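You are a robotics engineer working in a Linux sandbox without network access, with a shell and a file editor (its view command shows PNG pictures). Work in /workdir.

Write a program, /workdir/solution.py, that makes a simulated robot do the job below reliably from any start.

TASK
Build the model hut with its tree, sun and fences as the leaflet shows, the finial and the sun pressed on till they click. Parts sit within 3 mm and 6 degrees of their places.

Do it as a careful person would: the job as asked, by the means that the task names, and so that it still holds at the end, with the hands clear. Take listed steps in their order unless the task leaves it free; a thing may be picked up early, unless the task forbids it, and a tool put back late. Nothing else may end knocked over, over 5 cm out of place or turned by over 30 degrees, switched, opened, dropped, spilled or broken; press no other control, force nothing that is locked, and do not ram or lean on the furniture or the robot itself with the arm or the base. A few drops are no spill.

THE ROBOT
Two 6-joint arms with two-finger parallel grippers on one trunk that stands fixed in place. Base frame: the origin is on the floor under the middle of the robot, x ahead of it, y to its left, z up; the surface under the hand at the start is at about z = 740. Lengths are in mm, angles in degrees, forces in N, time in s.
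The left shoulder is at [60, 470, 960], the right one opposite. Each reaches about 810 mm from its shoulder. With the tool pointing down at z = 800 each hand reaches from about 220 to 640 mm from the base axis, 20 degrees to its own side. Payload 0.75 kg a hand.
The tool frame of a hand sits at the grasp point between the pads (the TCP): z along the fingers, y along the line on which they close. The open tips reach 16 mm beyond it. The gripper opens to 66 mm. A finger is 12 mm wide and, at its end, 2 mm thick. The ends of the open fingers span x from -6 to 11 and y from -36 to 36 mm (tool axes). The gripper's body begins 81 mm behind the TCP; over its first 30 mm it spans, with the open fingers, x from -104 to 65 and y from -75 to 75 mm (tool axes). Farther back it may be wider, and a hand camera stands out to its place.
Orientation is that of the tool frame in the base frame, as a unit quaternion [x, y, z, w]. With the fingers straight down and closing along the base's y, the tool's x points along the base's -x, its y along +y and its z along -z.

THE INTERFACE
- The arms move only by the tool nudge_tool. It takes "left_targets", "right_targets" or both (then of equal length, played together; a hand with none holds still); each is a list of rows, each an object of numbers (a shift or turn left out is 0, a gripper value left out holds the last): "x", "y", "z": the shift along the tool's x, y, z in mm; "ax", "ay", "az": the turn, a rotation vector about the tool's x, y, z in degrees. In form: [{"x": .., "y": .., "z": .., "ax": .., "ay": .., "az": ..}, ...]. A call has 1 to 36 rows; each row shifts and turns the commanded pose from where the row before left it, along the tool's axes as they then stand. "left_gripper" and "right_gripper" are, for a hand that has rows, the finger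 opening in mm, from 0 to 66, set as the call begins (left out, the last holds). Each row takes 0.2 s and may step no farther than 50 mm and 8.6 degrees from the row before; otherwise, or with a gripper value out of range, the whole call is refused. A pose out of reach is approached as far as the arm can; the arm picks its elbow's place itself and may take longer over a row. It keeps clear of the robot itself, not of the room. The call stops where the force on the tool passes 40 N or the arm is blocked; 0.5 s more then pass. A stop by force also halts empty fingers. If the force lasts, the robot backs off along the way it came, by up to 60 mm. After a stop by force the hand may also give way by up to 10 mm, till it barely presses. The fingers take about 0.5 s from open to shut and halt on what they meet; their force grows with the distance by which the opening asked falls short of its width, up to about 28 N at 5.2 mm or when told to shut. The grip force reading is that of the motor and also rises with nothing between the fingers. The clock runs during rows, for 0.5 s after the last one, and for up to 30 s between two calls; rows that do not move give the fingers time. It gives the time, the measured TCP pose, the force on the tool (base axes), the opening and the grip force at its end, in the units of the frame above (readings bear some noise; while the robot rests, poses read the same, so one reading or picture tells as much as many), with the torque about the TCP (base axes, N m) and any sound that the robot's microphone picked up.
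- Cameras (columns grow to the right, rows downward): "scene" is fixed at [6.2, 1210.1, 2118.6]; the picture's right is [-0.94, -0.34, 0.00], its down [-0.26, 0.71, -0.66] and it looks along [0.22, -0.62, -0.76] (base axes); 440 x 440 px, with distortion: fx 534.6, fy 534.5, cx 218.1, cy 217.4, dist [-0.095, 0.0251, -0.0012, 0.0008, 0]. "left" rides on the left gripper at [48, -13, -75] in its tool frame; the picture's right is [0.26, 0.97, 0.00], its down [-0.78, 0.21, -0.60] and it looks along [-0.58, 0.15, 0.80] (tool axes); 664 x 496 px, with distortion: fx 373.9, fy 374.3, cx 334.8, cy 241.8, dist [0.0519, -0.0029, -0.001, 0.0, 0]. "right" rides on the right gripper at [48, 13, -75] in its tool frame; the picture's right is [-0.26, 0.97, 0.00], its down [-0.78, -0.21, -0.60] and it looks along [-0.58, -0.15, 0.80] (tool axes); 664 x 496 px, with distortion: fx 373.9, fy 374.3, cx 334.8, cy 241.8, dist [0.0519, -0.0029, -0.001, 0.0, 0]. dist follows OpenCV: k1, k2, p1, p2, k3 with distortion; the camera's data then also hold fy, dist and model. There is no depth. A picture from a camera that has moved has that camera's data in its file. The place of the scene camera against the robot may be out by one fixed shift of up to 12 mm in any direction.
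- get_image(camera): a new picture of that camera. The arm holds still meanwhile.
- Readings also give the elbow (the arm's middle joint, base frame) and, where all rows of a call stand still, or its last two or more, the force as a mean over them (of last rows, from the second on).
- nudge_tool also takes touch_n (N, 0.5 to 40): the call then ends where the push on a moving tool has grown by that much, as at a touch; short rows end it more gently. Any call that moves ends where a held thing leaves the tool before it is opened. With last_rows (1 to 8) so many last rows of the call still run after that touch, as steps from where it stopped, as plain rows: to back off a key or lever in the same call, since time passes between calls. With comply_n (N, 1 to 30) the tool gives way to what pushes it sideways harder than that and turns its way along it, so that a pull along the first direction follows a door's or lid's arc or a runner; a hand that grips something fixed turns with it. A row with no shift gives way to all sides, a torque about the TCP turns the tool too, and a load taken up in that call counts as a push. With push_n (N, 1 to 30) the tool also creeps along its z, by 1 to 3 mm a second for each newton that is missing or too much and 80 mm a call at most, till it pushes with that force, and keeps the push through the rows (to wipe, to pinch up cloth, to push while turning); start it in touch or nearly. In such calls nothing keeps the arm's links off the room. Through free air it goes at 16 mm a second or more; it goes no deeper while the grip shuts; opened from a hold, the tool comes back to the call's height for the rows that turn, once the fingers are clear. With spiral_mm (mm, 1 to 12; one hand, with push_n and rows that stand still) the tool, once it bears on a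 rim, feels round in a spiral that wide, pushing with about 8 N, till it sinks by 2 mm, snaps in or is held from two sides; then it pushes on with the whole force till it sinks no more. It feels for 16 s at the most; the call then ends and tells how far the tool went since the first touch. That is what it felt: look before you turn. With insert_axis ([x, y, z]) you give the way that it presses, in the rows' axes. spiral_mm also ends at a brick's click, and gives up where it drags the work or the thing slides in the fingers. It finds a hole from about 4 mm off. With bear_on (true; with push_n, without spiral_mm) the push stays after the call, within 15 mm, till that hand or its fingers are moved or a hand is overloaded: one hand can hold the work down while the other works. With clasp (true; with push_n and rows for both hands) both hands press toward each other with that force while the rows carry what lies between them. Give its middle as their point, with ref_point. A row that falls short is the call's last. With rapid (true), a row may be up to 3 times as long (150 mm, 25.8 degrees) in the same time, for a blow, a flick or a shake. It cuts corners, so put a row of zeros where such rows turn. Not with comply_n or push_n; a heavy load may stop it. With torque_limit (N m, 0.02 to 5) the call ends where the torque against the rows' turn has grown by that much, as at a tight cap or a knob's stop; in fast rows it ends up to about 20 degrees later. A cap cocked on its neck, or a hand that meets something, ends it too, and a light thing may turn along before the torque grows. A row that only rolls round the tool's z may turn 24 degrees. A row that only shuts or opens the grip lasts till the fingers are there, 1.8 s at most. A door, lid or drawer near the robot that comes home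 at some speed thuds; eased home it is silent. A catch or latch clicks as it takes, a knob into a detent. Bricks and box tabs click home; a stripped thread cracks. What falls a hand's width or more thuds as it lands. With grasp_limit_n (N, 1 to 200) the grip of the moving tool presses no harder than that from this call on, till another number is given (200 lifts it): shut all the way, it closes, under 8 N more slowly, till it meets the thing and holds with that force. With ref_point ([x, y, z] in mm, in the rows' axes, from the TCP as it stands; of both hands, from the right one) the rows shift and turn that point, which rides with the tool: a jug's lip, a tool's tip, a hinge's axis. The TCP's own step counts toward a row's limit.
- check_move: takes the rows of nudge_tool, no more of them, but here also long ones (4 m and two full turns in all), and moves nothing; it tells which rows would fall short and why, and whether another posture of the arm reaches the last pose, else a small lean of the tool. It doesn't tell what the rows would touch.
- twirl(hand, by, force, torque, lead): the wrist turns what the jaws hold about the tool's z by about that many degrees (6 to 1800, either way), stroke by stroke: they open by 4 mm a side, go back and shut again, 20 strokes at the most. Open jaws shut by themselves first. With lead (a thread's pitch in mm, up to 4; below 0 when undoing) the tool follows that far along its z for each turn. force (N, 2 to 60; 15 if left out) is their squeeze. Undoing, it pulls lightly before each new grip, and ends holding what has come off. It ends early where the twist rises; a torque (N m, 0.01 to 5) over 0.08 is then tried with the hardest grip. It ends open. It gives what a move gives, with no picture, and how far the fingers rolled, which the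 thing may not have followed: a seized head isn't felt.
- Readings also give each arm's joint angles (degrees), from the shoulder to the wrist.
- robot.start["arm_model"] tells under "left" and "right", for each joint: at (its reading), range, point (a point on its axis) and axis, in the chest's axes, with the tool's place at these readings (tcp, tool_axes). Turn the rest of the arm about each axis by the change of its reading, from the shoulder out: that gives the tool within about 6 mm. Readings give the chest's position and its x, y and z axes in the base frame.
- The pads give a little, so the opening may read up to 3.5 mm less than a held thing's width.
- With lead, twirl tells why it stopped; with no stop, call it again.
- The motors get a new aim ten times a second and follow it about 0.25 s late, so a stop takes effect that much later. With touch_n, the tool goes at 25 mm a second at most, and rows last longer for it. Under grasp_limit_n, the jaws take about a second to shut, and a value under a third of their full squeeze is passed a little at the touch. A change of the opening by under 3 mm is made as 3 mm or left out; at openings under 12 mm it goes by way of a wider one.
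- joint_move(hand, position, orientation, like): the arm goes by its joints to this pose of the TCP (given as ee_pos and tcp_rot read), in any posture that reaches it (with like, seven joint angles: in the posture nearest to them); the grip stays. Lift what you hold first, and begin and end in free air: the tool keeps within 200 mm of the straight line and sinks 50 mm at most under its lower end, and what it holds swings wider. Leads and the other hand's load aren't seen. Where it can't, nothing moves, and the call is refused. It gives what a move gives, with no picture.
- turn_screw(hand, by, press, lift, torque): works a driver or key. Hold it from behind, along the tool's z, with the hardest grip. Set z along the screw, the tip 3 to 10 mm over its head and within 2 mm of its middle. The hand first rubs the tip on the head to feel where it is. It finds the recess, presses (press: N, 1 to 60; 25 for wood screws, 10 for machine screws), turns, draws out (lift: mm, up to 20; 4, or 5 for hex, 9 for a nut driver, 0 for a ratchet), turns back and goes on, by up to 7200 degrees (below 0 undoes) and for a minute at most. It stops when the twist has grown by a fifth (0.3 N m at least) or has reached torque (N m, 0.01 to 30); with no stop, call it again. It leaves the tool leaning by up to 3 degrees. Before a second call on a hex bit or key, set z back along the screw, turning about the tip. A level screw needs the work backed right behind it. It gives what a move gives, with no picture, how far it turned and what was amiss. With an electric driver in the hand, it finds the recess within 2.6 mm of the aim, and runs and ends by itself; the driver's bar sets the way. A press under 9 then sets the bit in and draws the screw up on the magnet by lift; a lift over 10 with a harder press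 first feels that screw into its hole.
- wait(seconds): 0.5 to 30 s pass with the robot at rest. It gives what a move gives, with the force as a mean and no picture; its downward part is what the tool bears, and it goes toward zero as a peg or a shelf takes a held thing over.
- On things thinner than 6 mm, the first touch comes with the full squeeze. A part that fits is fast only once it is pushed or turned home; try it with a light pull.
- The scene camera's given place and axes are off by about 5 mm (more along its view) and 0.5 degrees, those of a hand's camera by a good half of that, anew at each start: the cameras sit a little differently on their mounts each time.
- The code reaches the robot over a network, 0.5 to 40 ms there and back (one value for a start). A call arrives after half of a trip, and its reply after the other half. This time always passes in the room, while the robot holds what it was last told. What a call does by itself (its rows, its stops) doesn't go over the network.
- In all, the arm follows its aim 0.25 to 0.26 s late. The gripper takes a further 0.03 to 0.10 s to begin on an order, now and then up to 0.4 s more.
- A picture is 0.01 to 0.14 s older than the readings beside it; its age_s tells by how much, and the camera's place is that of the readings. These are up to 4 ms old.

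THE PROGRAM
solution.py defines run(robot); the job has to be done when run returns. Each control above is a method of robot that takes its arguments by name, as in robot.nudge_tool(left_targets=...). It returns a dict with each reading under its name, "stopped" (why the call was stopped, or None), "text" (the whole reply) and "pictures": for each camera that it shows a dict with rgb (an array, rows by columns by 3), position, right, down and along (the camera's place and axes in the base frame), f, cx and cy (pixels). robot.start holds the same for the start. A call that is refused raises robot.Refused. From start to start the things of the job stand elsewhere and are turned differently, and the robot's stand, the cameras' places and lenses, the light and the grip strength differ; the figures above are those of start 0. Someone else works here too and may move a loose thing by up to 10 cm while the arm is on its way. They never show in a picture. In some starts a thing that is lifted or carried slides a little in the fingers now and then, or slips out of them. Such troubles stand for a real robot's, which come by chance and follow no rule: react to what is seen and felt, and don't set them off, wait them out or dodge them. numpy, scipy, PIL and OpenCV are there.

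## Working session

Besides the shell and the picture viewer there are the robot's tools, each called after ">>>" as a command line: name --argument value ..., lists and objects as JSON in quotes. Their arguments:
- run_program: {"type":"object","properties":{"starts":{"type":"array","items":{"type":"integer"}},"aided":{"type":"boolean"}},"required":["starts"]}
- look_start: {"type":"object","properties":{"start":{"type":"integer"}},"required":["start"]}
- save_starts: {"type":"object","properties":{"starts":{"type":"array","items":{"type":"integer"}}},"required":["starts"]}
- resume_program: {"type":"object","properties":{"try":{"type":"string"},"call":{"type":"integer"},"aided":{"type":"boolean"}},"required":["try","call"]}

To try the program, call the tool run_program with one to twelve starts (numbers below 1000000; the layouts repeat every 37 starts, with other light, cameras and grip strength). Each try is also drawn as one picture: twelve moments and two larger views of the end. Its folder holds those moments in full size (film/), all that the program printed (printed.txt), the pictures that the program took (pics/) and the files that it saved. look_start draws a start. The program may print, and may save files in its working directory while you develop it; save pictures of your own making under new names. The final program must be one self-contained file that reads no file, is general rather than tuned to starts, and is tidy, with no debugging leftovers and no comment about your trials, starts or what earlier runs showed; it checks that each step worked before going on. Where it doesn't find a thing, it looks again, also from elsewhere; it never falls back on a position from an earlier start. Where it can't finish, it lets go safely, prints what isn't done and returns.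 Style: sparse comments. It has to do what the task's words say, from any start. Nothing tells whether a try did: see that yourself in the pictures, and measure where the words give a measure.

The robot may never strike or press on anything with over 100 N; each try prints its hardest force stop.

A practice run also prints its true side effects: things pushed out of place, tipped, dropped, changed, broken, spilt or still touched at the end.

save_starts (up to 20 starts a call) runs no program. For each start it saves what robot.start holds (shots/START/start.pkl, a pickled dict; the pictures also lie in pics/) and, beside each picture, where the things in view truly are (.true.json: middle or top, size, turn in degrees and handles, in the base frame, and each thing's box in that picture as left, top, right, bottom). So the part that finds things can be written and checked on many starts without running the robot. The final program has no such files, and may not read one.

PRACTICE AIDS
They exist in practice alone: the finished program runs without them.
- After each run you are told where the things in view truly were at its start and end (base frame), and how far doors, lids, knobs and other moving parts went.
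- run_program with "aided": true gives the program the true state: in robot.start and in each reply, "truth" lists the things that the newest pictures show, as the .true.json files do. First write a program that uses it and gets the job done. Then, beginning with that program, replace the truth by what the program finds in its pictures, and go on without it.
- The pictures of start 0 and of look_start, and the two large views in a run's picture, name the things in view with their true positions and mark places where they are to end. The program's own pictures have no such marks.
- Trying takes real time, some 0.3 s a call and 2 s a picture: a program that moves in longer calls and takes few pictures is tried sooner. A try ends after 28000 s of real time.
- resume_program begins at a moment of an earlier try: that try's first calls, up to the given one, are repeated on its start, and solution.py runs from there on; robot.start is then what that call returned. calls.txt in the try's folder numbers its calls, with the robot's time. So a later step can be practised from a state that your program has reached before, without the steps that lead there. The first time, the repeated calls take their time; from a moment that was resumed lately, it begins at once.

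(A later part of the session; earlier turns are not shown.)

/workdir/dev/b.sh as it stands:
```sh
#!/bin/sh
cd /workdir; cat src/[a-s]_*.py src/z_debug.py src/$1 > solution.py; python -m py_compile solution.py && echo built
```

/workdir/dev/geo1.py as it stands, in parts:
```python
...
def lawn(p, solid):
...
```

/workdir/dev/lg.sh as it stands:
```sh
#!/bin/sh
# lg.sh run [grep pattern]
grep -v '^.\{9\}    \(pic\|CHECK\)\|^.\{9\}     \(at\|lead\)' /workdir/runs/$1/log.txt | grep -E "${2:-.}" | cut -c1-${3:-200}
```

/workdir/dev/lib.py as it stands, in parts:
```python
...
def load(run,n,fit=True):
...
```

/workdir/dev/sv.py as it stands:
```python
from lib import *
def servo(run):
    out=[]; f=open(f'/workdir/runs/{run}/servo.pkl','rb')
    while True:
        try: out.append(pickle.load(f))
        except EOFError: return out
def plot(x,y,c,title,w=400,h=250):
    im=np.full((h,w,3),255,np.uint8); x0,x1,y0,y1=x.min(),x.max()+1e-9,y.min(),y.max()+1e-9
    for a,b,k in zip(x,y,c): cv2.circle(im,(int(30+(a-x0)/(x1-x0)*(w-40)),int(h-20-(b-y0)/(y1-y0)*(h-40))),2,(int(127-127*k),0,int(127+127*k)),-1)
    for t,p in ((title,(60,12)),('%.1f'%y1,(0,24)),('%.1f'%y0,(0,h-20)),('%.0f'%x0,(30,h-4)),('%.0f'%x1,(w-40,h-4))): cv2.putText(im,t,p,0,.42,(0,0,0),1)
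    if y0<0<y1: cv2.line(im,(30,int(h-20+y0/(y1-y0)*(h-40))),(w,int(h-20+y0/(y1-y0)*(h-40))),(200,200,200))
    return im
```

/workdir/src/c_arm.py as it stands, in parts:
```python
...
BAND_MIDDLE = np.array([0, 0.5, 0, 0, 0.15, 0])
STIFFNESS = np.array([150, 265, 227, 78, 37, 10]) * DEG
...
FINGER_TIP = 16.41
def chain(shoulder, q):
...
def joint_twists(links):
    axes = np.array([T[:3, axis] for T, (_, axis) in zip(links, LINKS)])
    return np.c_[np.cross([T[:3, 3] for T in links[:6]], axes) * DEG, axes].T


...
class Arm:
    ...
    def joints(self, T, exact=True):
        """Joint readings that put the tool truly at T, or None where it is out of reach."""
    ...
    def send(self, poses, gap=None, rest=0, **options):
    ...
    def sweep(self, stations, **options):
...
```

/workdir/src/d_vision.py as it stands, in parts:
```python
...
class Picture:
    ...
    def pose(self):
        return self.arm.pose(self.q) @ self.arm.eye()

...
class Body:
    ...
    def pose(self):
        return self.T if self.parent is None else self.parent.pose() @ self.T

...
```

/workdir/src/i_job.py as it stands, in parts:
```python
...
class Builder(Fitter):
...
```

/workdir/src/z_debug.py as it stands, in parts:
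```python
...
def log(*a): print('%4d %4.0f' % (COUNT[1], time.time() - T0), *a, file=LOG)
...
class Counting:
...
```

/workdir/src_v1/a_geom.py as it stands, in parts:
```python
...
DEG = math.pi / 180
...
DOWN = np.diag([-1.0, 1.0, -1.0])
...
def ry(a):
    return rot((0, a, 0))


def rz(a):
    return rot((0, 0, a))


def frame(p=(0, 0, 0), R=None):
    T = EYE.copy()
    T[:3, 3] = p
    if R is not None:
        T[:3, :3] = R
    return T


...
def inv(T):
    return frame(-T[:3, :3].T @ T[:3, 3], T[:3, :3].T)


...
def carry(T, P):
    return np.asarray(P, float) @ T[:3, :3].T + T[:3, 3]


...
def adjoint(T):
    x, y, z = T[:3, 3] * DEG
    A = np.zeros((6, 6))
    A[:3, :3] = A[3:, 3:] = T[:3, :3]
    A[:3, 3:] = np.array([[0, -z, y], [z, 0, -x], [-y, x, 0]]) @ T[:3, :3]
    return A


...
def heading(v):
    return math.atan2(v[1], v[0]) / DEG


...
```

>>> run_program --starts '[13]'

```text
start 13: the program ran to its end; ended at 120 s after 112 calls; force stops 0; side effects: none; picture: runs/024_start13/film.png
truly, at the start (base frame, mm): model lawn middle [460.0, 46.0, 753.0], turned -160.0 degrees; grooved corner post middle [349.0, 455.0, 789.0], turned -95.0 degrees; grooved corner post middle [344.0, 400.0, 789.0], turned -95.0 degrees; grooved corner post middle [340.0, 344.0, 789.0], turned -95.0 degrees; grooved corner post middle [335.0, 288.0, 789.0], turned -95.0 degrees; door wall middle [484.0, 415.0, 783.0], turned -95.0 degrees; window wall middle [475.0, 305.0, 783.0], turned -95.0 degrees; plain wall middle [559.0, 409.0, 783.0], turned -95.0 degrees; plain wall middle [550.0, 299.0, 783.0], turned -95.0 degrees; picket fence middle [412.0, 421.0, 770.0], turned -95.0 degrees; picket fence middle [403.0, 311.0, 770.0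], turned -95.0 degrees; large roof tier middle [532.0, -278.0, 772.0], turned -95.0 degrees; medium roof tier middle [380.0, -255.0, 776.0], turned -95.0 degrees; small roof tier middle [350.0, -381.0, 775.0], turned -95.0 degrees; tree trunk middle [437.0, -415.0, 801.0], turned -95.0 degrees; large tree crown middle [496.0, -409.0, 769.0], turned -95.0 degrees
truly, at the end (base frame, mm): model lawn middle [460.0, 46.0, 753.0], turned -160.0 degrees; grooved corner post middle [349.0, 455.0, 789.0], turned -95.0 degrees; grooved corner post middle [344.0, 400.0, 789.0], turned -95.0 degrees; grooved corner post middle [340.0, 344.0, 789.0], turned -95.0 degrees; grooved corner post middle [335.0, 288.0, 789.0], turned -95.0 degrees; door wall middle [484.0, 415.0, 783.0], turned -95.0 degrees; window wall middle [475.0, 305.0, 783.0], turned -95.0 degrees; plain wall middle [559.0, 409.0, 783.0], turned -95.0 degrees; plain wall middle [550.0, 299.0, 783.0], turned -95.0 degrees; picket fence middle [412.0, 421.0, 770.0], turned -95.0 degrees; picket fence middle [403.0, 311.0, 770.0], turned -95.0 degrees; large roof tier middle [532.0, -278.0, 772.0], turned -95.0 degrees; medium roof tier middle [380.0, -255.0, 776.0], turned -95.0 degrees; small roof tier middle [350.0, -381.0, 775.0], turned -95.0 degrees; tree trunk middle [437.0, -415.0, 801.0], turned -95.0 degrees; large tree crown middle [496.0, -409.0, 769.0], turned -95.0 degrees
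```

```bash
cd /workdir; cut -c11-330 runs/024_start13/log.txt
```

```text
arrive [-0.1 -1.1 -0.5]
  rest [ 0.2 -1.2 -0.3]
  rest [ 0.6 -1.1  0. ]
  rest [ 0.8 -1.2  0.1]
rest 1 0 [ 1.43 -0.01 -3.32] [0.1 0.1 0.9]
rest 1 1 [ 0.33 -0.71 -0.32] [-0.1  0.1  0.1]
rest 1 2 [-0.47  0.59  0.28] [-0.2  0.1  0.1]
rest 1 3 [-0.97  1.19  0.98] [ 0.2 -0.4  1.1]
rest 1 0 [-0.31 -0.6   2.82] [-0.3 -0.2 -0.5]
rest 1 1 [-0.41 -0.3   0.52] [ 0.1 -0.1  0.1]
rest 1 2 [ 0.09 -0.3   0.72] [0. 0. 0.]
rest 1 3 [ 0.49 -0.2   0.22] [ 0.4  0.2 -0.4]
rest 1 0 [-0.71  0.56  0.41] [-0.1  0.2 -0.3]
rest 1 1 [-0.51  1.56 -1.79] [ 0.2 -0.1 -0. ]
rest 1 2 [-0.01  0.46 -1.79] [0.1 0.  0.3]
rest 1 3 [-0.31 -0.54 -0.19] [ 0.2 -0.2  0.5]
rest 4 0 [ 1.4  -0.63 -1.52] [-0.  -0.   0.6]
rest 4 1 [-0.1   0.17 -0.62] [-0.2  0.2  0.1]
rest 4 2 [-0.5   0.67 -0.02] [ 0.5 -0.1  0.7]
rest 4 3 [ 0.5  -0.33  1.38] [-0.1  0.   0.1]
rest 4 0 [-1.32 -2.25  0.04] [-0.2  0.1 -0.5]
rest 4 1 [ 0.78 -0.05  0.84] [ 0.2 -0.1  0.1]
rest 4 2 [ 0.58 -0.25  0.74] [-0.1  0.1 -0.2]
rest 4 3 [-0.72  0.95 -1.86] [-0.2  0.1 -0.1]
rest 4 0 [0.2  0.93 2.65] [ 0.2 -0.1  0.2]
rest 4 1 [0.2  0.23 0.75] [-0.2 -0.  -0.4]
rest 4 2 [-0.2  -0.67  0.45] [ 0.1 -0.1 -0. ]
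rest 4 3 [0.6  0.33 0.15] [-0.2 -0.  -0.4]
JM 0.8000000000000043 [ 1.27 -0.11  2.2  -0.12  0.3   0.13] [ 2.66 -0.92  3.33  0.04  0.43 -0.08] t: 57.1|left_ee_pos: [477.8, 118.9, 870.3]|left_tcp_rot: [0.335, 0.926, -0.056, 0.163]|left_force: [0.0, -1.0, 3.1]|left_torque: [-0.04, -0.06, 0.0]|left_finger_gap: 65.9|left_grasp_force: 0.0|left_jo
after [-1.7   1.13 -3.25] [-0.06  0.57  0.12  0.08  0.34 -0.08]
after [ 0.4   0.23 -2.05] [-0.01  0.8  -0.02  0.01  0.43 -0.11]
after [ 0.5   0.33 -2.55] [ 0.06  1.02 -0.05 -0.07  0.35  0.05]
arrive [-4.4 -0.9 -1.6]
  rest [-4.5 -0.8 -1.7]
  rest [-4.7 -0.7 -1.7]
  rest [-4.8 -0.6 -1.7]
rest 1 0 [-1.03  1.37 -0.61] [ 0.3 -0.1  0.4]
rest 1 1 [ 1.07 -0.03  1.19] [ 0.2 -0.2  0.2]
rest 1 2 [ 1.27 -0.73 -1.11] [ 0.2 -0.1  0.1]
rest 1 3 [ 0.37 -0.43 -0.11] [-0.1  0.1 -0.1]
rest 1 0 [ 0.4   1.89 -0.75] [ 0.3 -0.8 -0.1]
rest 1 1 [ 0.6  -1.61  0.25] [-0.1  0.1  0. ]
rest 1 2 [0.5  0.99 0.75] [-0.2  0.2 -0.1]
rest 1 3 [-0.7   0.69 -2.85] [ 0.2  0.2 -0.3]
rest 1 0 [ 0.99 -0.88  2.23] [-0.2  0.1 -0.3]
rest 1 1 [0.19 0.02 0.33] [-0.1  0.3 -0.2]
rest 1 2 [-0.21  0.22 -0.57] [-0.2  0.1 -0.2]
rest 1 3 [-0.11  0.52 -0.77] [0.3 0.  0.2]
rest 4 0 [-0.93 -1.43  0.74] [ 0.1 -0.1  0.4]
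rest 4 1 [-0.03 -0.53  1.54] [0.2 0.  0.1]
rest 4 2 [-0.13  0.67 -1.66] [0.2 0.  0.1]
rest 4 3 [-0.03 -1.43  2.04] [-0.2  0.1 -0.1]
rest 4 0 [-0.77  1.13 -1.52] [-0.2  0.1 -0.3]
rest 4 1 [-2.17  0.83 -1.92] [ 0.3 -0.2  0.3]
rest 4 2 [-0.97 -0.07 -0.32] [ 0.3 -0.1  0.3]
rest 4 3 [2.03 0.23 1.08] [ 0.1 -0.1  0.1]
rest 4 0 [ 0.08 -0.54  0.04] [ 0.3 -0.1  0.2]
rest 4 1 [-0.12  0.06  0.04] [ 0.4 -0.1  0.2]
rest 4 2 [1.08 1.56 0.04] [-0.1  0.1  0. ]
rest 4 3 [ 0.18 -0.14  1.84] [-0.2  0.1 -0.1]
JM 0.7999999999999972 [ 0.3   0.04 -0.22 -0.08  0.14  0.02] [ -7.87  -1.08 -10.28   0.02  -1.92   0.18] t: 116.8|left_ee_pos: [401.3, 300.8, 876.9]|left_tcp_rot: [0.227, 0.958, -0.04, 0.171]|left_force: [-0.9, 0.7, 3.0]|left_torque: [0.03, 0.0, -0.01]|left_finger_gap: 65.9|left_grasp_force: 0.1|left_joi
after [-1.12 -0.74 -0.26] [ 0.04  0.79  0.6  -0.48 -0.04  0.38]
after [1.28 0.56 0.14] [ 0.15  0.88  0.44 -0.46  0.03  0.62]
after [-0.02 -0.74  0.54] [ 0.01  0.84  0.42 -0.19  0.02  0.25]
```

```bash
cd /workdir; for s in 3 4 6 13; do echo == $s; dev/lg.sh 023_start$s 'GAUGE .*(roof|finial|sun)' 150; done; awk '/TAKE large roof/,/GAUGE large roof/' runs/023_start3/log.txt | grep -v 'pic [0-9]* [lr]' | cut -c1-150; cat > dev/q.py <<'E'
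from sv import *
S=servo('023_start4'); w,p=load('023_start4',18,False); a=w.arms[p.arm.side=='right']; L=inv(w.lawn.pose())
for r in S:
    if 28<r['call']<68 and r['arm']==a.side: print(r['call'],r['lead'],len(r['path']),carry(L@a.pose(r['path'][-1]),(3.5,0,FINGER_TIP)),carry(L@a.pose(r['q']),(3.5,0,FINGER_TIP)),r['F'],r['q'].round())
E
python dev/q.py
```

```text
== 3
 362  522 GAUGE large roof 0.79 [ 0.19 -0.08  0.65  0.18 -0.27 -0.  ] misfit 0.36 pic 83
 388  561 GAUGE medium roof 0.78 [-0.15 -0.65 -0.15  0.26  0.01  0.  ] misfit 0.31 pic 89
 417  602 GAUGE small roof 0.71 [-0.34  0.09  0.13  0.32  0.13  0.  ] misfit 0.47 pic 95
 446  639 GAUGE finial 0.97 [ 0.75  0.04  1.19  0.21 -0.16 -0.  ] misfit 0.81 pic 101
 477  690 GAUGE finial 1.00 [ 0.95 -0.12  1.43  0.15 -0.01  0.  ] misfit 0.84 pic 114
 495  712 GAUGE finial 0.99 [ 0.5  -0.03  0.42  0.25  0.13  0.  ] misfit 0.51 pic 116
 765 1155 GAUGE sun 1.00 [-0.09  0.13  1.8  -0.07 -0.09  0.  ] misfit 0.78 pic 177
 770 1162 GAUGE sun 1.00 [-0.16  0.08  1.93 -0.14 -0.08 -0.  ] misfit 0.83 pic 179
 785 1181 GAUGE sun 1.00 [-0.12 -0.33  0.71 -0.27 -0.04 -0.  ] misfit 0.44 pic 181
== 4
 469  593 GAUGE large roof 0.78 [ 0.27 -0.27  0.29  0.12  0.11 -0.  ] misfit 0.45 pic 102
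 497  631 GAUGE medium roof 0.77 [ 0.1   0.31  0.09 -0.07  0.14  0.  ] misfit 0.41 pic 108
 539  679 GAUGE small roof 0.89 [-0.38  0.13  0.12  0.09 -0.01 -0.  ] misfit 0.28 pic 116
 595  755 GAUGE finial 0.83 [ 0.84  0.48  0.99  0.07  0.11 -0.  ] misfit 0.73 pic 126
 627  810 GAUGE finial 0.98 [ 0.16  0.75  1.66 -0.04  0.05  0.  ] misfit 0.82 pic 140
 643  834 GAUGE finial 0.98 [ 0.54 -0.31  0.65 -0.1   0.07  0.  ] misfit 0.50 pic 142
 788 1109 GAUGE sun 0.99 [ 0.25  0.01  1.35 -0.01  0.01 -0.  ] misfit 0.61 pic 175
 792 1115 GAUGE sun 0.93 [ 0.37  0.03  1.22 -0.05 -0.02  0.  ] misfit 0.57 pic 177
 805 1132 GAUGE sun 0.98 [ 0.42 -0.24  0.16 -0.12 -0.1   0.  ] misfit 0.23 pic 179
== 6
 359  609 GAUGE large roof 0.73 [-0.05 -0.53  0.3   0.13  0.08 -0.  ] misfit 0.36 pic 86
 390  656 GAUGE medium roof 0.82 [-0.11  0.03 -0.05  0.01 -0.21  0.  ] misfit 0.33 pic 92
 418  699 GAUGE small roof 0.81 [ 0.18  0.14  0.11  0.12 -0.16  0.  ] misfit 0.28 pic 98
 448  744 GAUGE finial 0.95 [-0.01  0.21  1.35  0.06 -0.14  0.  ] misfit 0.69 pic 104
 479  804 GAUGE finial 0.94 [-0.02  0.27  1.54  0.19 -0.05 -0.  ] misfit 0.74 pic 117
 495  826 GAUGE finial 0.92 [-0.27  0.29  0.51  0.32 -0.14 -0.  ] misfit 0.41 pic 119
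 767 1349 GAUGE sun 1.00 [-0.24 -0.16  1.8  -0.05  0.03  0.  ] misfit 0.81 pic 180
 771 1353 GAUGE sun 1.00 [-0.04 -0.05  2.   -0.08  0.03  0.  ] misfit 0.87 pic 182
 785 1374 GAUGE sun 1.00 [ 0.11  0.25  0.64 -0.12  0.03  0.  ] misfit 0.42 pic 184
== 13
 460  676 GAUGE large roof 0.77 [ 0.68 -0.19  0.12 -0.   -0.22 -0.  ] misfit 0.23 pic 96
 488  727 GAUGE medium roof 0.81 [ 0.19  0.41  0.23 -0.18 -0.02  0.  ] misfit 0.27 pic 102
 518  777 GAUGE small roof 0.82 [ 0.34  0.1  -0.03 -0.41 -0.03  0.  ] misfit 0.37 pic 108
 546  828 GAUGE finial 0.98 [-0.55 -0.81  0.87  0.22  0.04  0.  ] misfit 0.62 pic 114
 576  894 GAUGE finial 0.97 [-0.45 -1.12  1.28  0.08 -0.11 -0.  ] misfit 0.85 pic 127
 585  905 GAUGE finial 0.93 [-0.48 -1.11  1.21 -0.05 -0.3  -0.  ] misfit 0.84 pic 129
 589  913 GAUGE finial 0.99 [-0.56 -1.18  1.25  0.07 -0.39 -0.  ] misfit 0.85 pic 131
 598  928 GAUGE finial 0.99 [-0.78 -1.37  1.2   0.17 -0.46 -0.  ] misfit 0.83 pic 133
 602  936 GAUGE finial 1.00 [-0.85 -1.29  1.35  0.19 -0.45 -0.  ] misfit 0.88 pic 135
 611  953 GAUGE finial 0.99 [-0.9  -1.21  1.48  0.27 -0.48 -0.  ] misfit 0.93 pic 137
 335  487 TAKE large roof right cost 1.9 lean 20 [ 0.   0.  34.5] 37 53 53 from [ 540.8 -189.3  758. ] yaw 3 tilt 0.0 to [383.  68. 836.] pic 78
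 345  499  held 35.1 [-1.94 -0.14 -1.28 -0.05 -0.35 -0.18]
 349  510  sight 0.85 hold [-13.26   0.14 -37.92] rel [ 1.33 -0.41 34.87  0.32 -1.24 -0.01] seat [-0.15  0.75  0.21] pic 81
 350  512     at [-0.65 -2.54  8.39 -0.63  0.28  0.  ] err [-0.65 -2.54 -3.41] F [-3.9, -4.7, 0.3]
 351  513     at [ 1.87  1.27 13.16  0.21 -0.15 -0.  ] err [1.87 1.27 1.36] F [-1.2, -2.9, -4.6]
 352  514     at [-0.5  -1.81  5.45 -0.3   0.22 -0.  ] err [-0.5  -1.81 -3.35] F [7.9, 12.3, -2.3]
 353  515     at [ 0.64  1.22 13.37  0.12 -0.11 -0.  ] err [0.64 1.22 4.57] F [-1.5, -4.0, -5.2]
 354  515     at [-0.79  0.4   8.1   0.09  0.13  0.  ] err [-0.79  0.4  -0.7 ] F [7.3, 11.5, -1.1]
 355  516     at [ 1.72 -1.11  9.11 -0.27 -0.28  0.  ] err [ 1.72 -1.11  0.31] F [-0.8, -0.4, -3.6]
 356  516     at [-1.69 -1.23  4.44 -0.21  0.22 -0.  ] err [-1.69 -1.23 -4.36] F [-1.7, -2.6, -5.5]
 357  518     at [ 0.75  0.69  5.63  0.42 -0.3  -0.  ] err [0.75 0.69 0.83] F [1.0, 1.0, 1.5]
 358  519     at [ 0.32  0.68  0.67  0.27 -0.16 -0.  ] err [0.32 0.68 0.04] F [2.5, 2.8, 2.7]
 358  519  ENTER lr True [0.71 0.71] [0 0] [ 0.32  0.68  0.67  0.27 -0.16 -0.  ]
 362  522 GAUGE large roof 0.79 [ 0.19 -0.08  0.65  0.18 -0.27 -0.  ] misfit 0.36 pic 83
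30 None 28 [-22.91 -22.41  28.04] [-21.65 -24.81  21.44] [-10.7, 11.3, 1.3] [-46.  56.  49.   8.  71. 129.]
32 None 2 [-21.92 -22.4    6.16] [-20.38 -21.74   3.63] [3.4, -3.5, 2.8] [-46.  57.  50.   8.  68. 129.]
33 None 1 [-21.92 -22.4    6.16] [-23.08 -24.     0.06] [13.0, -13.2, -3.0] [-46.  57.  51.   8.  68. 129.]
34 None 1 [-21.92 -22.4    6.16] [-22.82 -23.52   4.25] [-1.5, 0.5, -4.5] [-46.  57.  50.   8.  69. 129.]
36 None 1 [-21.95 -22.53   3.1 ] [-22.22 -22.92   3.41] [12.8, -12.8, -3.6] [-46.  57.  51.   8.  68. 129.]
37 None 1 [-21.95 -22.53   3.1 ] [-22.86 -23.61  -1.25] [11.5, -12.2, -3.1] [-46.  57.  52.   8.  67. 129.]
38 None 1 [-21.95 -22.53   3.1 ] [-22.08 -20.4    7.44] [-10.6, 10.8, 0.1] [-46.  57.  50.   8.  68. 129.]
39 0 7 [-21.95 -22.53  -7.9 ] [-20.19 -21.23   0.98] [-1.4, 1.3, 9.1] [-46.  57.  51.   8.  67. 129.]
40 0 6 [-21.95 -22.53 -11.9 ] [-18.97 -19.91   0.87] [2.9, -4.8, 13.7] [-46.  57.  51.   8.  66. 129.]
41 None 1 [-21.96 -22.53   6.1 ] [-20.3  -22.72   7.77] [2.0, -2.3, -5.0] [-46.  57.  51.   8.  68. 130.]
42 None 1 [-21.96 -22.53   6.1 ] [-21.21 -21.04  10.26] [-9.1, 9.5, 1.5] [-46.  57.  50.   8.  69. 129.]
43 None 1 [-21.96 -22.53   6.1 ] [-22.33 -22.33   5.64] [2.2, -3.8, 2.9] [-46.  57.  51.   8.  68. 129.]
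45 None 1 [-22.02 -22.61   3.15] [-20.73 -23.04   3.45] [-8.0, 7.8, 2.4] [-46.  57.  51.   8.  68. 129.]
46 None 1 [-22.02 -22.61   3.15] [-22.64 -22.56   3.42] [-3.4, 3.7, 2.1] [-46.  57.  51.   8.  68. 129.]
47 None 1 [-22.02 -22.61   3.15] [-20.87 -22.52   2.84] [-2.5, 2.2, 1.8] [-46.  57.  51.   8.  68. 129.]
48 0 5 [-22.02 -22.61  -7.85] [-21.14 -22.18   0.57] [4.2, -7.8, 13.7] [-46.  57.  51.   8.  67. 129.]
49 0 5 [-22.02 -22.61 -11.85] [-20.73 -21.99   0.69] [-0.7, -2.2, 15.5] [-46.  57.  51.   8.  67. 129.]
50 None 1 [-22.02 -22.61   6.15] [-22.28 -23.51   7.01] [9.7, -10.7, -3.3] [-46.  57.  51.   8.  68. 129.]
51 None 1 [-22.02 -22.61   6.15] [-21.97 -22.69   7.52] [-10.7, 10.8, 1.8] [-46.  57.  51.   8.  68. 129.]
52 None 1 [-22.02 -22.61   6.15] [-22.38 -22.86   5.3 ] [-0.9, -0.4, 2.4] [-46.  57.  51.   7.  68. 130.]
54 None 1 [-21.   -22.65   3.15] [-21.67 -19.74   3.23] [-8.7, 8.6, 1.4] [-46.  57.  50.   8.  68. 129.]
55 None 1 [-21.   -22.65   3.15] [-20.25 -25.26   0.3 ] [12.5, -12.4, -4.1] [-46.  57.  51.   8.  68. 129.]
56 None 1 [-21.   -22.65   3.15] [-21.36 -23.66   1.7 ] [5.3, -4.8, -4.9] [-46.  57.  51.   8.  68. 129.]
57 0 4 [-21.   -22.65  -7.85] [-18.87 -20.77   1.05] [-3.1, 1.2, 9.0] [-46.  57.  51.   8.  67. 129.]
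58 0 6 [-21.   -22.65 -11.85] [-17.16 -18.41   1.25] [-6.5, 5.4, 9.6] [-46.  57.  51.   8.  66. 129.]
59 None 1 [-22.   -22.65   6.15] [-19.99 -21.96   8.4 ] [8.7, -8.5, -3.6] [-46.  57.  51.   8.  68. 129.]
60 None 1 [-22.   -22.65   6.15] [-22.09 -21.6    7.76] [2.1, -2.4, 1.8] [-46.  56.  51.   8.  68. 129.]
61 None 1 [-22.   -22.65   6.15] [-22.75 -23.54   6.6 ] [-8.7, 9.6, 0.9] [-46.  57.  51.   8.  68. 129.]
63 None 1 [-22.97 -22.63   3.18] [-24.23 -22.24   2.54] [0.4, -1.9, 2.4] [-46.  57.  52.   8.  67. 129.]
64 None 1 [-22.97 -22.63   3.18] [-23.37 -23.16   1.97] [-9.6, 10.0, 1.5] [-46.  57.  51.   8.  68. 130.]
65 None 1 [-22.97 -22.63   3.18] [-22.7  -22.     3.12] [11.6, -12.6, -3.2] [-46.  57.  51.   8.  68. 129.]
66 0 5 [-22.97 -22.62  -7.82] [-21.41 -20.87   0.6 ] [4.2, -5.4, 12.5] [-46.  57.  51.   9.  67. 129.]
67 0 6 [-22.97 -22.62 -11.82] [-20.84 -20.28   0.66] [2.4, -3.7, 15.3] [-46.  57.  52.   9.  66. 129.]
```

```bash
cd /workdir; cat > dev/q.py <<'E'
from sv import *
S=servo('023_start4'); q0=None
for r in S:
    if 30<r['call']<66 and r['arm']=='left' and r['lead'] is None:
        q0=r['q'] if q0 is None else q0
        print(r['call'],'tgt',(r['path'][-1]-q0)[[0,1,2,4]],'side',r['side'][[0,1,2,4]].round(1),'aim',(r['aim']-q0)[[0,1,2,4]],'q',(r['q']-q0)[[0,1,2,4]],'aim-q',(r['aim']-r['q'])[[0,1,2,4]],r['F'])
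E
python dev/q.py
```

```text
32 tgt [ 0.04 -0.6   0.69 -0.03] side [ 1.  1.  1. -1.] aim [ 0.12 -0.02  1.25 -0.5 ] q [0. 0. 0. 0.] aim-q [ 0.12 -0.02  1.25 -0.5 ] [3.4, -3.5, 2.8]
33 tgt [ 0.04 -0.6   0.69 -0.03] side [ 1. -1.  1. -1.] aim [ 0.15 -2.44  1.73 -0.52] q [ 0.06 -0.12  0.89 -0.23] aim-q [ 0.09 -2.33  0.84 -0.29] [13.0, -13.2, -3.0]
34 tgt [ 0.04 -0.6   0.69 -0.03] side [ 0.7 -1.  -1.   1. ] aim [ 0.09 -2.78  0.74  0.07] q [ 0.05 -0.25  0.33  0.56] aim-q [ 0.05 -2.53  0.41 -0.48] [-1.5, 0.5, -4.5]
36 tgt [ 0.02 -0.39  0.9  -0.46] side [ 1. -1.  1. -1.] aim [ 0.12 -2.82  2.05 -1.22] q [ 0.04 -0.44  0.9  -0.31] aim-q [ 0.07 -2.38  1.15 -0.91] [12.8, -12.8, -3.6]
37 tgt [ 0.02 -0.39  0.9  -0.46] side [ 0.6 -0.3  0.9 -1. ] aim [ 0.04 -2.1   2.02 -1.32] q [ 0.03 -0.61  2.2  -1.76] aim-q [ 0.01 -1.49 -0.19  0.44] [11.5, -12.2, -3.1]
38 tgt [ 0.02 -0.39  0.9  -0.46] side [ 0.4  1.  -1.   1. ] aim [ 0.   -0.64  0.28  0.04] q [ 0.02 -0.52  0.33  0.09] aim-q [-0.02 -0.12 -0.05 -0.05] [-10.6, 10.8, 0.1]
41 tgt [ 0.02 -0.66  0.82 -0.13] side [ 1. -1. -1.  1.] aim [ 0.09 -2.82  0.61 -0.01] q [ 0.01 -0.82  0.82 -0.27] aim-q [ 0.08 -2.   -0.21  0.26] [2.0, -2.3, -5.0]
42 tgt [ 0.02 -0.66  0.82 -0.13] side [ 1.   1.  -0.9  1. ] aim [ 0.1  -0.71  0.66  0.09] q [ 0.01 -0.83  0.37  0.24] aim-q [ 0.09  0.13  0.28 -0.15] [-9.1, 9.5, 1.5]
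43 tgt [ 0.02 -0.66  0.82 -0.13] side [ 1.  1.  1. -1.] aim [ 0.1  -0.59  1.78 -0.62] q [-0.   -0.77  1.15 -0.45] aim-q [ 0.1   0.18  0.62 -0.16] [2.2, -3.8, 2.9]
45 tgt [ 0.01 -0.43  0.97 -0.5 ] side [ 1.  1. -1. -1.] aim [ 0.11 -0.28  0.84 -0.76] q [ 0.02 -0.42  0.87 -0.55] aim-q [ 0.09  0.14 -0.03 -0.21] [-8.0, 7.8, 2.4]
46 tgt [ 0.01 -0.43  0.97 -0.5 ] side [ 0.9  0.8  0.6 -0.1] aim [ 0.09 -0.47  1.61 -0.52] q [ 0.01 -0.52  1.1  -0.49] aim-q [ 0.09  0.06  0.51 -0.03] [-3.4, 3.7, 2.1]
47 tgt [ 0.01 -0.43  0.97 -0.5 ] side [ 1.   1.  -1.  -0.2] aim [ 0.11 -0.23  0.81 -0.55] q [ 0.   -0.26  0.69 -0.5 ] aim-q [ 0.11  0.04  0.13 -0.05] [-2.5, 2.2, 1.8]
50 tgt [ 0.01 -0.7   0.89 -0.16] side [ 1. -1. -1.  1.] aim [ 0.12 -2.61  0.94  0.06] q [-0.06 -0.86  1.04 -0.  ] aim-q [ 0.18 -1.75 -0.1   0.07] [9.7, -10.7, -3.3]
51 tgt [ 0.01 -0.7   0.89 -0.16] side [ 1.  1. -1. -1.] aim [ 0.17 -0.5   0.83 -0.5 ] q [-0.05 -0.76  0.75  0.11] aim-q [ 0.22  0.26  0.08 -0.61] [-10.7, 10.8, 1.8]
52 tgt [ 0.01 -0.7   0.89 -0.16] side [ 1.  1.  1. -1.] aim [ 0.21 -0.45  1.78 -0.68] q [ 0.15 -0.57  0.77 -0.01] aim-q [ 0.06  0.12  1.01 -0.68] [-0.9, -0.4, 2.4]
54 tgt [-0.06 -0.22  0.55 -0.28] side [ 0.6  1.  -1.  -1. ] aim [-0.02 -0.07  0.67 -0.91] q [ 0.14  0.08 -0.06 -0.11] aim-q [-0.17 -0.15  0.73 -0.8 ] [-8.7, 8.6, 1.4]
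55 tgt [-0.06 -0.22  0.55 -0.28] side [-1. -1.  1. -1.] aim [-0.43 -2.28  1.95 -1.03] q [-0.41 -0.07  0.82 -0.42] aim-q [-0.02 -2.21  1.13 -0.6 ] [12.5, -12.4, -4.1]
56 tgt [-0.06 -0.22  0.55 -0.28] side [ 1. -1. -1.  1.] aim [ 0.14 -2.39  0.91 -0.48] q [-0.1  -0.16  0.68 -0.27] aim-q [ 0.24 -2.23  0.22 -0.21] [5.3, -4.8, -4.9]
59 tgt [ 0.01 -0.7   0.89 -0.15] side [ 1. -1. -1.  1.] aim [ 0.24 -2.91  1.15 -0.36] q [ 0.01 -0.89  0.85 -0.46] aim-q [ 0.23 -2.02  0.3   0.1 ] [8.7, -8.5, -3.6]
60 tgt [ 0.01 -0.7   0.89 -0.15] side [ 1.   1.  -0.3  1. ] aim [ 0.23 -0.77  1.46 -0.14] q [ 0.04 -0.94  1.08 -0.38] aim-q [0.2  0.16 0.38 0.24] [2.1, -2.4, 1.8]
61 tgt [ 0.01 -0.7   0.89 -0.15] side [ 0.5  1.  -1.   1. ] aim [ 0.13 -0.6   1.05  0.02] q [ 0.06 -0.86  1.09 -0.  ] aim-q [ 0.07  0.26 -0.05  0.02] [-8.7, 9.6, 0.9]
63 tgt [ 0.08 -0.62  1.34 -0.68] side [ 1.  1.  1. -1.] aim [ 0.25 -0.42  2.2  -1.06] q [ 0.08 -0.86  1.99 -1.19] aim-q [0.17 0.45 0.22 0.13] [0.4, -1.9, 2.4]
64 tgt [ 0.08 -0.62  1.34 -0.68] side [ 1.  1. -1.  1.] aim [ 0.24 -0.25  0.9  -0.25] q [ 0.11 -0.27  0.83 -0.1 ] aim-q [ 0.13  0.02  0.07 -0.14] [-9.6, 10.0, 1.5]
65 tgt [ 0.08 -0.62  1.34 -0.68] side [ 0.4 -1.   1.  -1. ] aim [ 0.13 -2.49  2.1  -1.1 ] q [ 0.17 -0.39  0.88 -0.41] aim-q [-0.04 -2.1   1.23 -0.69] [11.6, -12.6, -3.2]
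```

```bash
cd /workdir; cat > src/t_micro.py <<'E'
def run(robot):
    c=Counting(robot); h=Builder(c); a=h.arms[0]; rng=np.random.default_rng(0)
    def state():
        links=chain(a.shoulder,a.q); J=adjoint(frame(-links[6][:3,3]))@joint_twists(links)
        tau=J[:3].T@np.array(a.reply['left_force'])/DEG/1000+J[3:].T@np.array(a.reply['left_torque'])
        return a.q.copy(),-tau/STIFFNESS
    out=[]
    for pos in ((480,60,880),):
        T=frame(pos, rz(heading(np.array(pos)-a.shoulder))@ry(-20)@DOWN)
        a.sweep([a.joints(T)],rest=3)
        base=a.q-BAND_MIDDLE
        a.send([chain(a.shoulder,base)[6]],rest=3); cur=base
        for rows,rest in ((1,1),(1,4),(6,1)):
            for j,amp in ((1,.7),(1,.3),(2,.3),(4,.3)):
                for s in (1,-1,1,-1):
                    goal=base.copy(); goal[j]+=s*amp
                    q0,t0=state()
                    a.send([chain(a.shoulder,x)[6] for x in np.linspace(cur,goal,rows+1)[1:]],rest=rest)
                    q,t=state(); k=[0,1,2,4]
                    log(rows,rest,'daim',(goal-cur)[k],'dq',(q-q0)[k],'true-aim',(q+t-goal)[k],'tau',t[k]); cur=goal
E
dev/b.sh t_micro.py
```

```text
built
```

>>> run_program --starts '[13]'

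```text
start 13: the program ran to its end; ended at 75 s after 50 calls; force stops 0; side effects: none; picture: runs/025_start13/film.png
truly, at the start (base frame, mm): model lawn middle [460.0, 46.0, 753.0], turned -160.0 degrees; grooved corner post middle [349.0, 455.0, 789.0], turned -95.0 degrees; grooved corner post middle [344.0, 400.0, 789.0], turned -95.0 degrees; grooved corner post middle [340.0, 344.0, 789.0], turned -95.0 degrees; grooved corner post middle [335.0, 288.0, 789.0], turned -95.0 degrees; door wall middle [484.0, 415.0, 783.0], turned -95.0 degrees; window wall middle [475.0, 305.0, 783.0], turned -95.0 degrees; plain wall middle [559.0, 409.0, 783.0], turned -95.0 degrees; plain wall middle [550.0, 299.0, 783.0], turned -95.0 degrees; picket fence middle [412.0, 421.0, 770.0], turned -95.0 degrees; picket fence middle [403.0, 311.0, 770.0], turned -95.0 degrees; large roof tier middle [532.0, -278.0, 772.0], turned -95.0 degrees; medium roof tier middle [380.0, -255.0, 776.0], turned -95.0 degrees; small roof tier middle [350.0, -381.0, 775.0], turned -95.0 degrees; tree trunk middle [437.0, -415.0, 801.0], turned -95.0 degrees; large tree crown middle [496.0, -409.0, 769.0], turned -95.0 degrees
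truly, at the end (base frame, mm): model lawn middle [460.0, 46.0, 753.0], turned -160.0 degrees; grooved corner post middle [349.0, 455.0, 789.0], turned -95.0 degrees; grooved corner post middle [344.0, 400.0, 789.0], turned -95.0 degrees; grooved corner post middle [340.0, 344.0, 789.0], turned -95.0 degrees; grooved corner post middle [335.0, 288.0, 789.0], turned -95.0 degrees; door wall middle [484.0, 415.0, 783.0], turned -95.0 degrees; window wall middle [475.0, 305.0, 783.0], turned -95.0 degrees; plain wall middle [559.0, 409.0, 783.0], turned -95.0 degrees; plain wall middle [550.0, 299.0, 783.0], turned -95.0 degrees; picket fence middle [412.0, 421.0, 770.0], turned -95.0 degrees; picket fence middle [403.0, 311.0, 770.0], turned -95.0 degrees; large roof tier middle [532.0, -278.0, 772.0], turned -95.0 degrees; medium roof tier middle [380.0, -255.0, 776.0], turned -95.0 degrees; small roof tier middle [350.0, -381.0, 775.0], turned -95.0 degrees; tree trunk middle [437.0, -415.0, 801.0], turned -95.0 degrees; large tree crown middle [496.0, -409.0, 769.0], turned -95.0 degrees
```

```bash
cd /workdir; cut -c11-330 runs/025_start13/log.txt
```

```text
1 1 daim [0.  0.7 0.  0. ] dq [-0.01 -0.05  0.11 -0.17] true-aim [-0.2  -0.08 -0.21 -1.18] tau [-0.21  0.13 -0.17 -1.26]
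1 1 daim [ 0.  -1.4  0.   0. ] dq [ 0.02 -0.01  0.03 -0.06] true-aim [-0.    1.08  0.1   0.9 ] tau [-0.03 -0.1   0.1   0.89]
1 1 daim [0.  1.4 0.  0. ] dq [-0.01 -0.01  0.    0.  ] true-aim [-0.05 -0.02  0.03 -0.54] tau [-0.07  0.21  0.03 -0.56]
1 1 daim [ 0.  -1.4  0.   0. ] dq [ 0.02  0.05 -0.4   0.57] true-aim [ 0.19  1.09 -0.43  0.59] tau [ 0.15 -0.13 -0.03 -0.  ]
1 1 daim [0. 1. 0. 0.] dq [-0.09 -0.05  0.06 -0.24] true-aim [-0.12 -0.01 -0.98 -2.08] tau [-0.07 -0.18 -0.64 -2.43]
1 1 daim [ 0.  -0.6  0.   0. ] dq [ 0.02  0.01 -0.02  0.12] true-aim [-0.09  0.81 -0.2   1.09] tau [-0.05  0.03  0.17  0.62]
1 1 daim [0.  0.6 0.  0. ] dq [-0.02  0.05 -0.05 -0.07] true-aim [-0.2   0.11 -0.64 -0.11] tau [-0.14 -0.12 -0.21 -0.5 ]
1 1 daim [ 0.  -0.6  0.   0. ] dq [-0.05 -0.1   0.15  0.03] true-aim [-0.05  0.86  0.18  2.07] tau [0.06 0.12 0.44 1.65]
1 1 daim [0.  0.3 0.3 0. ] dq [ 0.06  0.05  0.22 -0.28] true-aim [-0.02  0.82  0.35  2.44] tau [0.03 0.34 0.7  2.3 ]
1 1 daim [ 0.   0.  -0.6  0. ] dq [-0.02  0.05 -0.29  0.09] true-aim [ 0.07  0.48 -0.13 -0.19] tau [ 0.14 -0.05 -0.08 -0.43]
1 1 daim [0.  0.  0.6 0. ] dq [-0.01 -0.06  0.11 -0.03] true-aim [ 0.3   0.67 -0.27  1.12] tau [0.38 0.2  0.26 0.92]
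1 1 daim [ 0.   0.  -0.6  0. ] dq [ 0.05  0.02 -0.15  0.19] true-aim [0.1  0.61 0.05 0.56] tau [0.13 0.12 0.13 0.16]
1 1 daim [0.  0.  0.3 0.3] dq [ 0.   -0.03  0.08 -0.21] true-aim [-0.09  0.7   0.14  1.5 ] tau [-0.06  0.24  0.44  1.62]
1 1 daim [ 0.   0.   0.  -0.6] dq [-0.01  0.03 -0.03  0.05] true-aim [-0.04  0.64  0.04  1.73] tau [-0.    0.16  0.37  1.2 ]
1 1 daim [0.  0.  0.  0.6] dq [ 0.03 -0.01  0.04  0.08] true-aim [ 0.    0.43 -0.35 -0.02] tau [ 0.01 -0.04 -0.06 -0.03]
1 1 daim [ 0.   0.   0.  -0.6] dq [-0.05  0.03 -0.04 -0.22] true-aim [-0.08  0.66  0.21  2.36] tau [-0.03  0.16  0.54  1.97]
1 4 daim [0.  0.7 0.  0.3] dq [-0.01  0.01  0.11 -0.06] true-aim [0.17 0.15 0.3  1.59] tau [0.24 0.34 0.51 1.56]
1 4 daim [ 0.  -1.4  0.   0. ] dq [0.04 0.02 0.27 0.04] true-aim [0.07 1.39 0.79 3.  ] tau [0.1  0.17 0.74 2.93]
1 4 daim [0.  1.4 0.  0. ] dq [ 0.   -0.02  0.07 -0.05] true-aim [-0.02  0.05  0.3   0.12] tau [0.01 0.24 0.17 0.09]
1 4 daim [ 0.  -1.4  0.   0. ] dq [-0.02 -0.1   0.13  0.08] true-aim [-0.04  0.93  0.11 -0.22] tau [ 0.01 -0.17 -0.15 -0.32]
1 4 daim [0. 1. 0. 0.] dq [ 0.01  0.02 -0.17  0.2 ] true-aim [-0.02 -0.07 -0.54 -2.11] tau [ 0.02 -0.19 -0.63 -2.41]
1 4 daim [ 0.  -0.6  0.   0. ] dq [-0.   -0.07  0.09 -0.16] true-aim [-0.18  0.44 -0.08 -0.7 ] tau [-0.14 -0.21 -0.25 -0.83]
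1 4 daim [0.  0.6 0.  0. ] dq [-0.01  0.09 -0.17 -0.14] true-aim [ 0.01  0.16 -0.12 -0.53] tau [ 0.05  0.02 -0.13 -0.53]
1 4 daim [ 0.  -0.6  0.   0. ] dq [ 0.03  0.03 -0.06  0.07] true-aim [-0.11  0.94  0.44  1.81] tau [-0.09  0.17  0.5   1.74]
1 4 daim [0.  0.3 0.3 0. ] dq [-0.04 -0.05  0.12 -0.11] true-aim [0.08 0.61 0.05 0.69] tau [0.15 0.2  0.28 0.73]
1 4 daim [ 0.   0.  -0.6  0. ] dq [ 0.03  0.05 -0.21  0.21] true-aim [-0.11  0.65  0.34  0.4 ] tau [-0.07  0.19  0.19  0.23]
1 4 daim [0.  0.  0.6 0. ] dq [-0.03 -0.08  0.21 -0.34] true-aim [-0.03  0.76  0.38  1.68] tau [0.03 0.37 0.63 1.85]
1 4 daim [ 0.   0.  -0.6  0. ] dq [ 0.04  0.06 -0.18  0.35] true-aim [-0.05 -0.01 -0.71 -2.76] tau [-0.02 -0.45 -0.89 -2.94]
1 4 daim [0.  0.  0.3 0.3] dq [ 0.02 -0.03  0.05 -0.02] true-aim [0.15 0.65 0.43 1.44] tau [0.15 0.24 0.49 1.59]
1 4 daim [ 0.   0.   0.  -0.6] dq [-0.05  0.07 -0.15  0.13] true-aim [-0.24  0.24 -0.83 -1.58] tau [-0.19 -0.24 -0.61 -2.16]
1 4 daim [0.  0.  0.  0.6] dq [-0.01 -0.01  0.02 -0.02] true-aim [-0.23  0.52  0.02  0.71] tau [-0.17  0.05  0.21  0.74]
1 4 daim [ 0.   0.   0.  -0.6] dq [-0.03  0.02 -0.21  0.09] true-aim [-0.15  0.28 -1.24 -2.62] tau [-0.05 -0.21 -0.83 -3.27]
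6 1 daim [0.  0.7 0.  0.3] dq [ 0.02  0.   -0.    0.15] true-aim [-0.11 -0.41 -1.11 -2.16] tau [-0.04 -0.2  -0.7  -2.67]
6 1 daim [ 0.  -1.4  0.   0. ] dq [-0.02  0.02 -0.04  0.14] true-aim [ 0.04  0.9  -0.73  0.23] tau [ 0.14 -0.31 -0.27 -0.42]
6 1 daim [0.  1.4 0.  0. ] dq [-0.02  0.01 -0.01 -0.37] true-aim [-0.01  0.09 -0.31  0.11] tau [ 0.11  0.26  0.15 -0.16]
6 1 daim [ 0.  -1.4  0.   0. ] dq [ 0.07 -0.01  0.05  0.12] true-aim [ 0.03  1.24 -0.04  1.98] tau [0.09 0.02 0.38 1.6 ]
6 1 daim [0. 1. 0. 0.] dq [ 0.03 -0.02  0.06 -0.04] true-aim [ 0.1   0.07 -0.72 -0.92] tau [ 0.12 -0.12 -0.37 -1.27]
6 1 daim [ 0.  -0.6  0.   0. ] dq [-0.    0.06 -0.23  0.6 ] true-aim [ 0.07  0.4  -1.43 -1.74] tau [ 0.1  -0.45 -0.85 -2.69]
6 1 daim [0.  0.6 0.  0. ] dq [-0.01 -0.02  0.05 -0.57] true-aim [-0.13  0.1  -0.96 -1.15] tau [-0.09 -0.14 -0.42 -1.52]
6 1 daim [ 0.  -0.6  0.   0. ] dq [ 0.03 -0.04 -0.12 -0.09] true-aim [ 0.11  1.01 -0.13  2.01] tau [0.12 0.21 0.52 1.72]
6 1 daim [0.  0.3 0.3 0. ] dq [ 0.02  0.04  0.41 -0.19] true-aim [ 0.16  0.63 -0.31  1.  ] tau [0.15 0.1  0.22 0.9 ]
6 1 daim [ 0.   0.  -0.6  0. ] dq [-0.02 -0.01 -0.43  0.48] true-aim [-0.21  0.15 -1.25 -2.53] tau [-0.2  -0.37 -0.89 -3.12]
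6 1 daim [0.  0.  0.6 0. ] dq [-0.03  0.05  0.15 -0.2 ] true-aim [ 0.16  0.73 -0.55  1.37] tau [0.2  0.16 0.27 0.99]
6 1 daim [ 0.   0.  -0.6  0. ] dq [ 0.05 -0.05 -0.11  0.11] true-aim [ 0.1   0.4  -0.55 -0.56] tau [ 0.1  -0.12 -0.23 -1.05]
6 1 daim [0.  0.  0.3 0.3] dq [ 0.    0.04 -0.03  0.14] true-aim [ 0.12  0.78 -0.23  1.86] tau [0.12 0.22 0.42 1.53]
6 1 daim [ 0.   0.   0.  -0.6] dq [-0.05 -0.05  0.11 -0.12] true-aim [-0.03  0.32 -1.22 -1.93] tau [ 0.01 -0.19 -0.68 -2.74]
6 1 daim [0.  0.  0.  0.6] dq [ 0.03  0.08 -0.07  0.2 ] true-aim [-0.05  0.71 -0.47  0.97] tau [-0.04  0.12  0.14  0.55]
6 1 daim [ 0.   0.   0.  -0.6] dq [-0.02 -0.04  0.14 -0.69] true-aim [0.04 0.85 0.2  2.53] tau [0.07 0.31 0.67 2.21]
```

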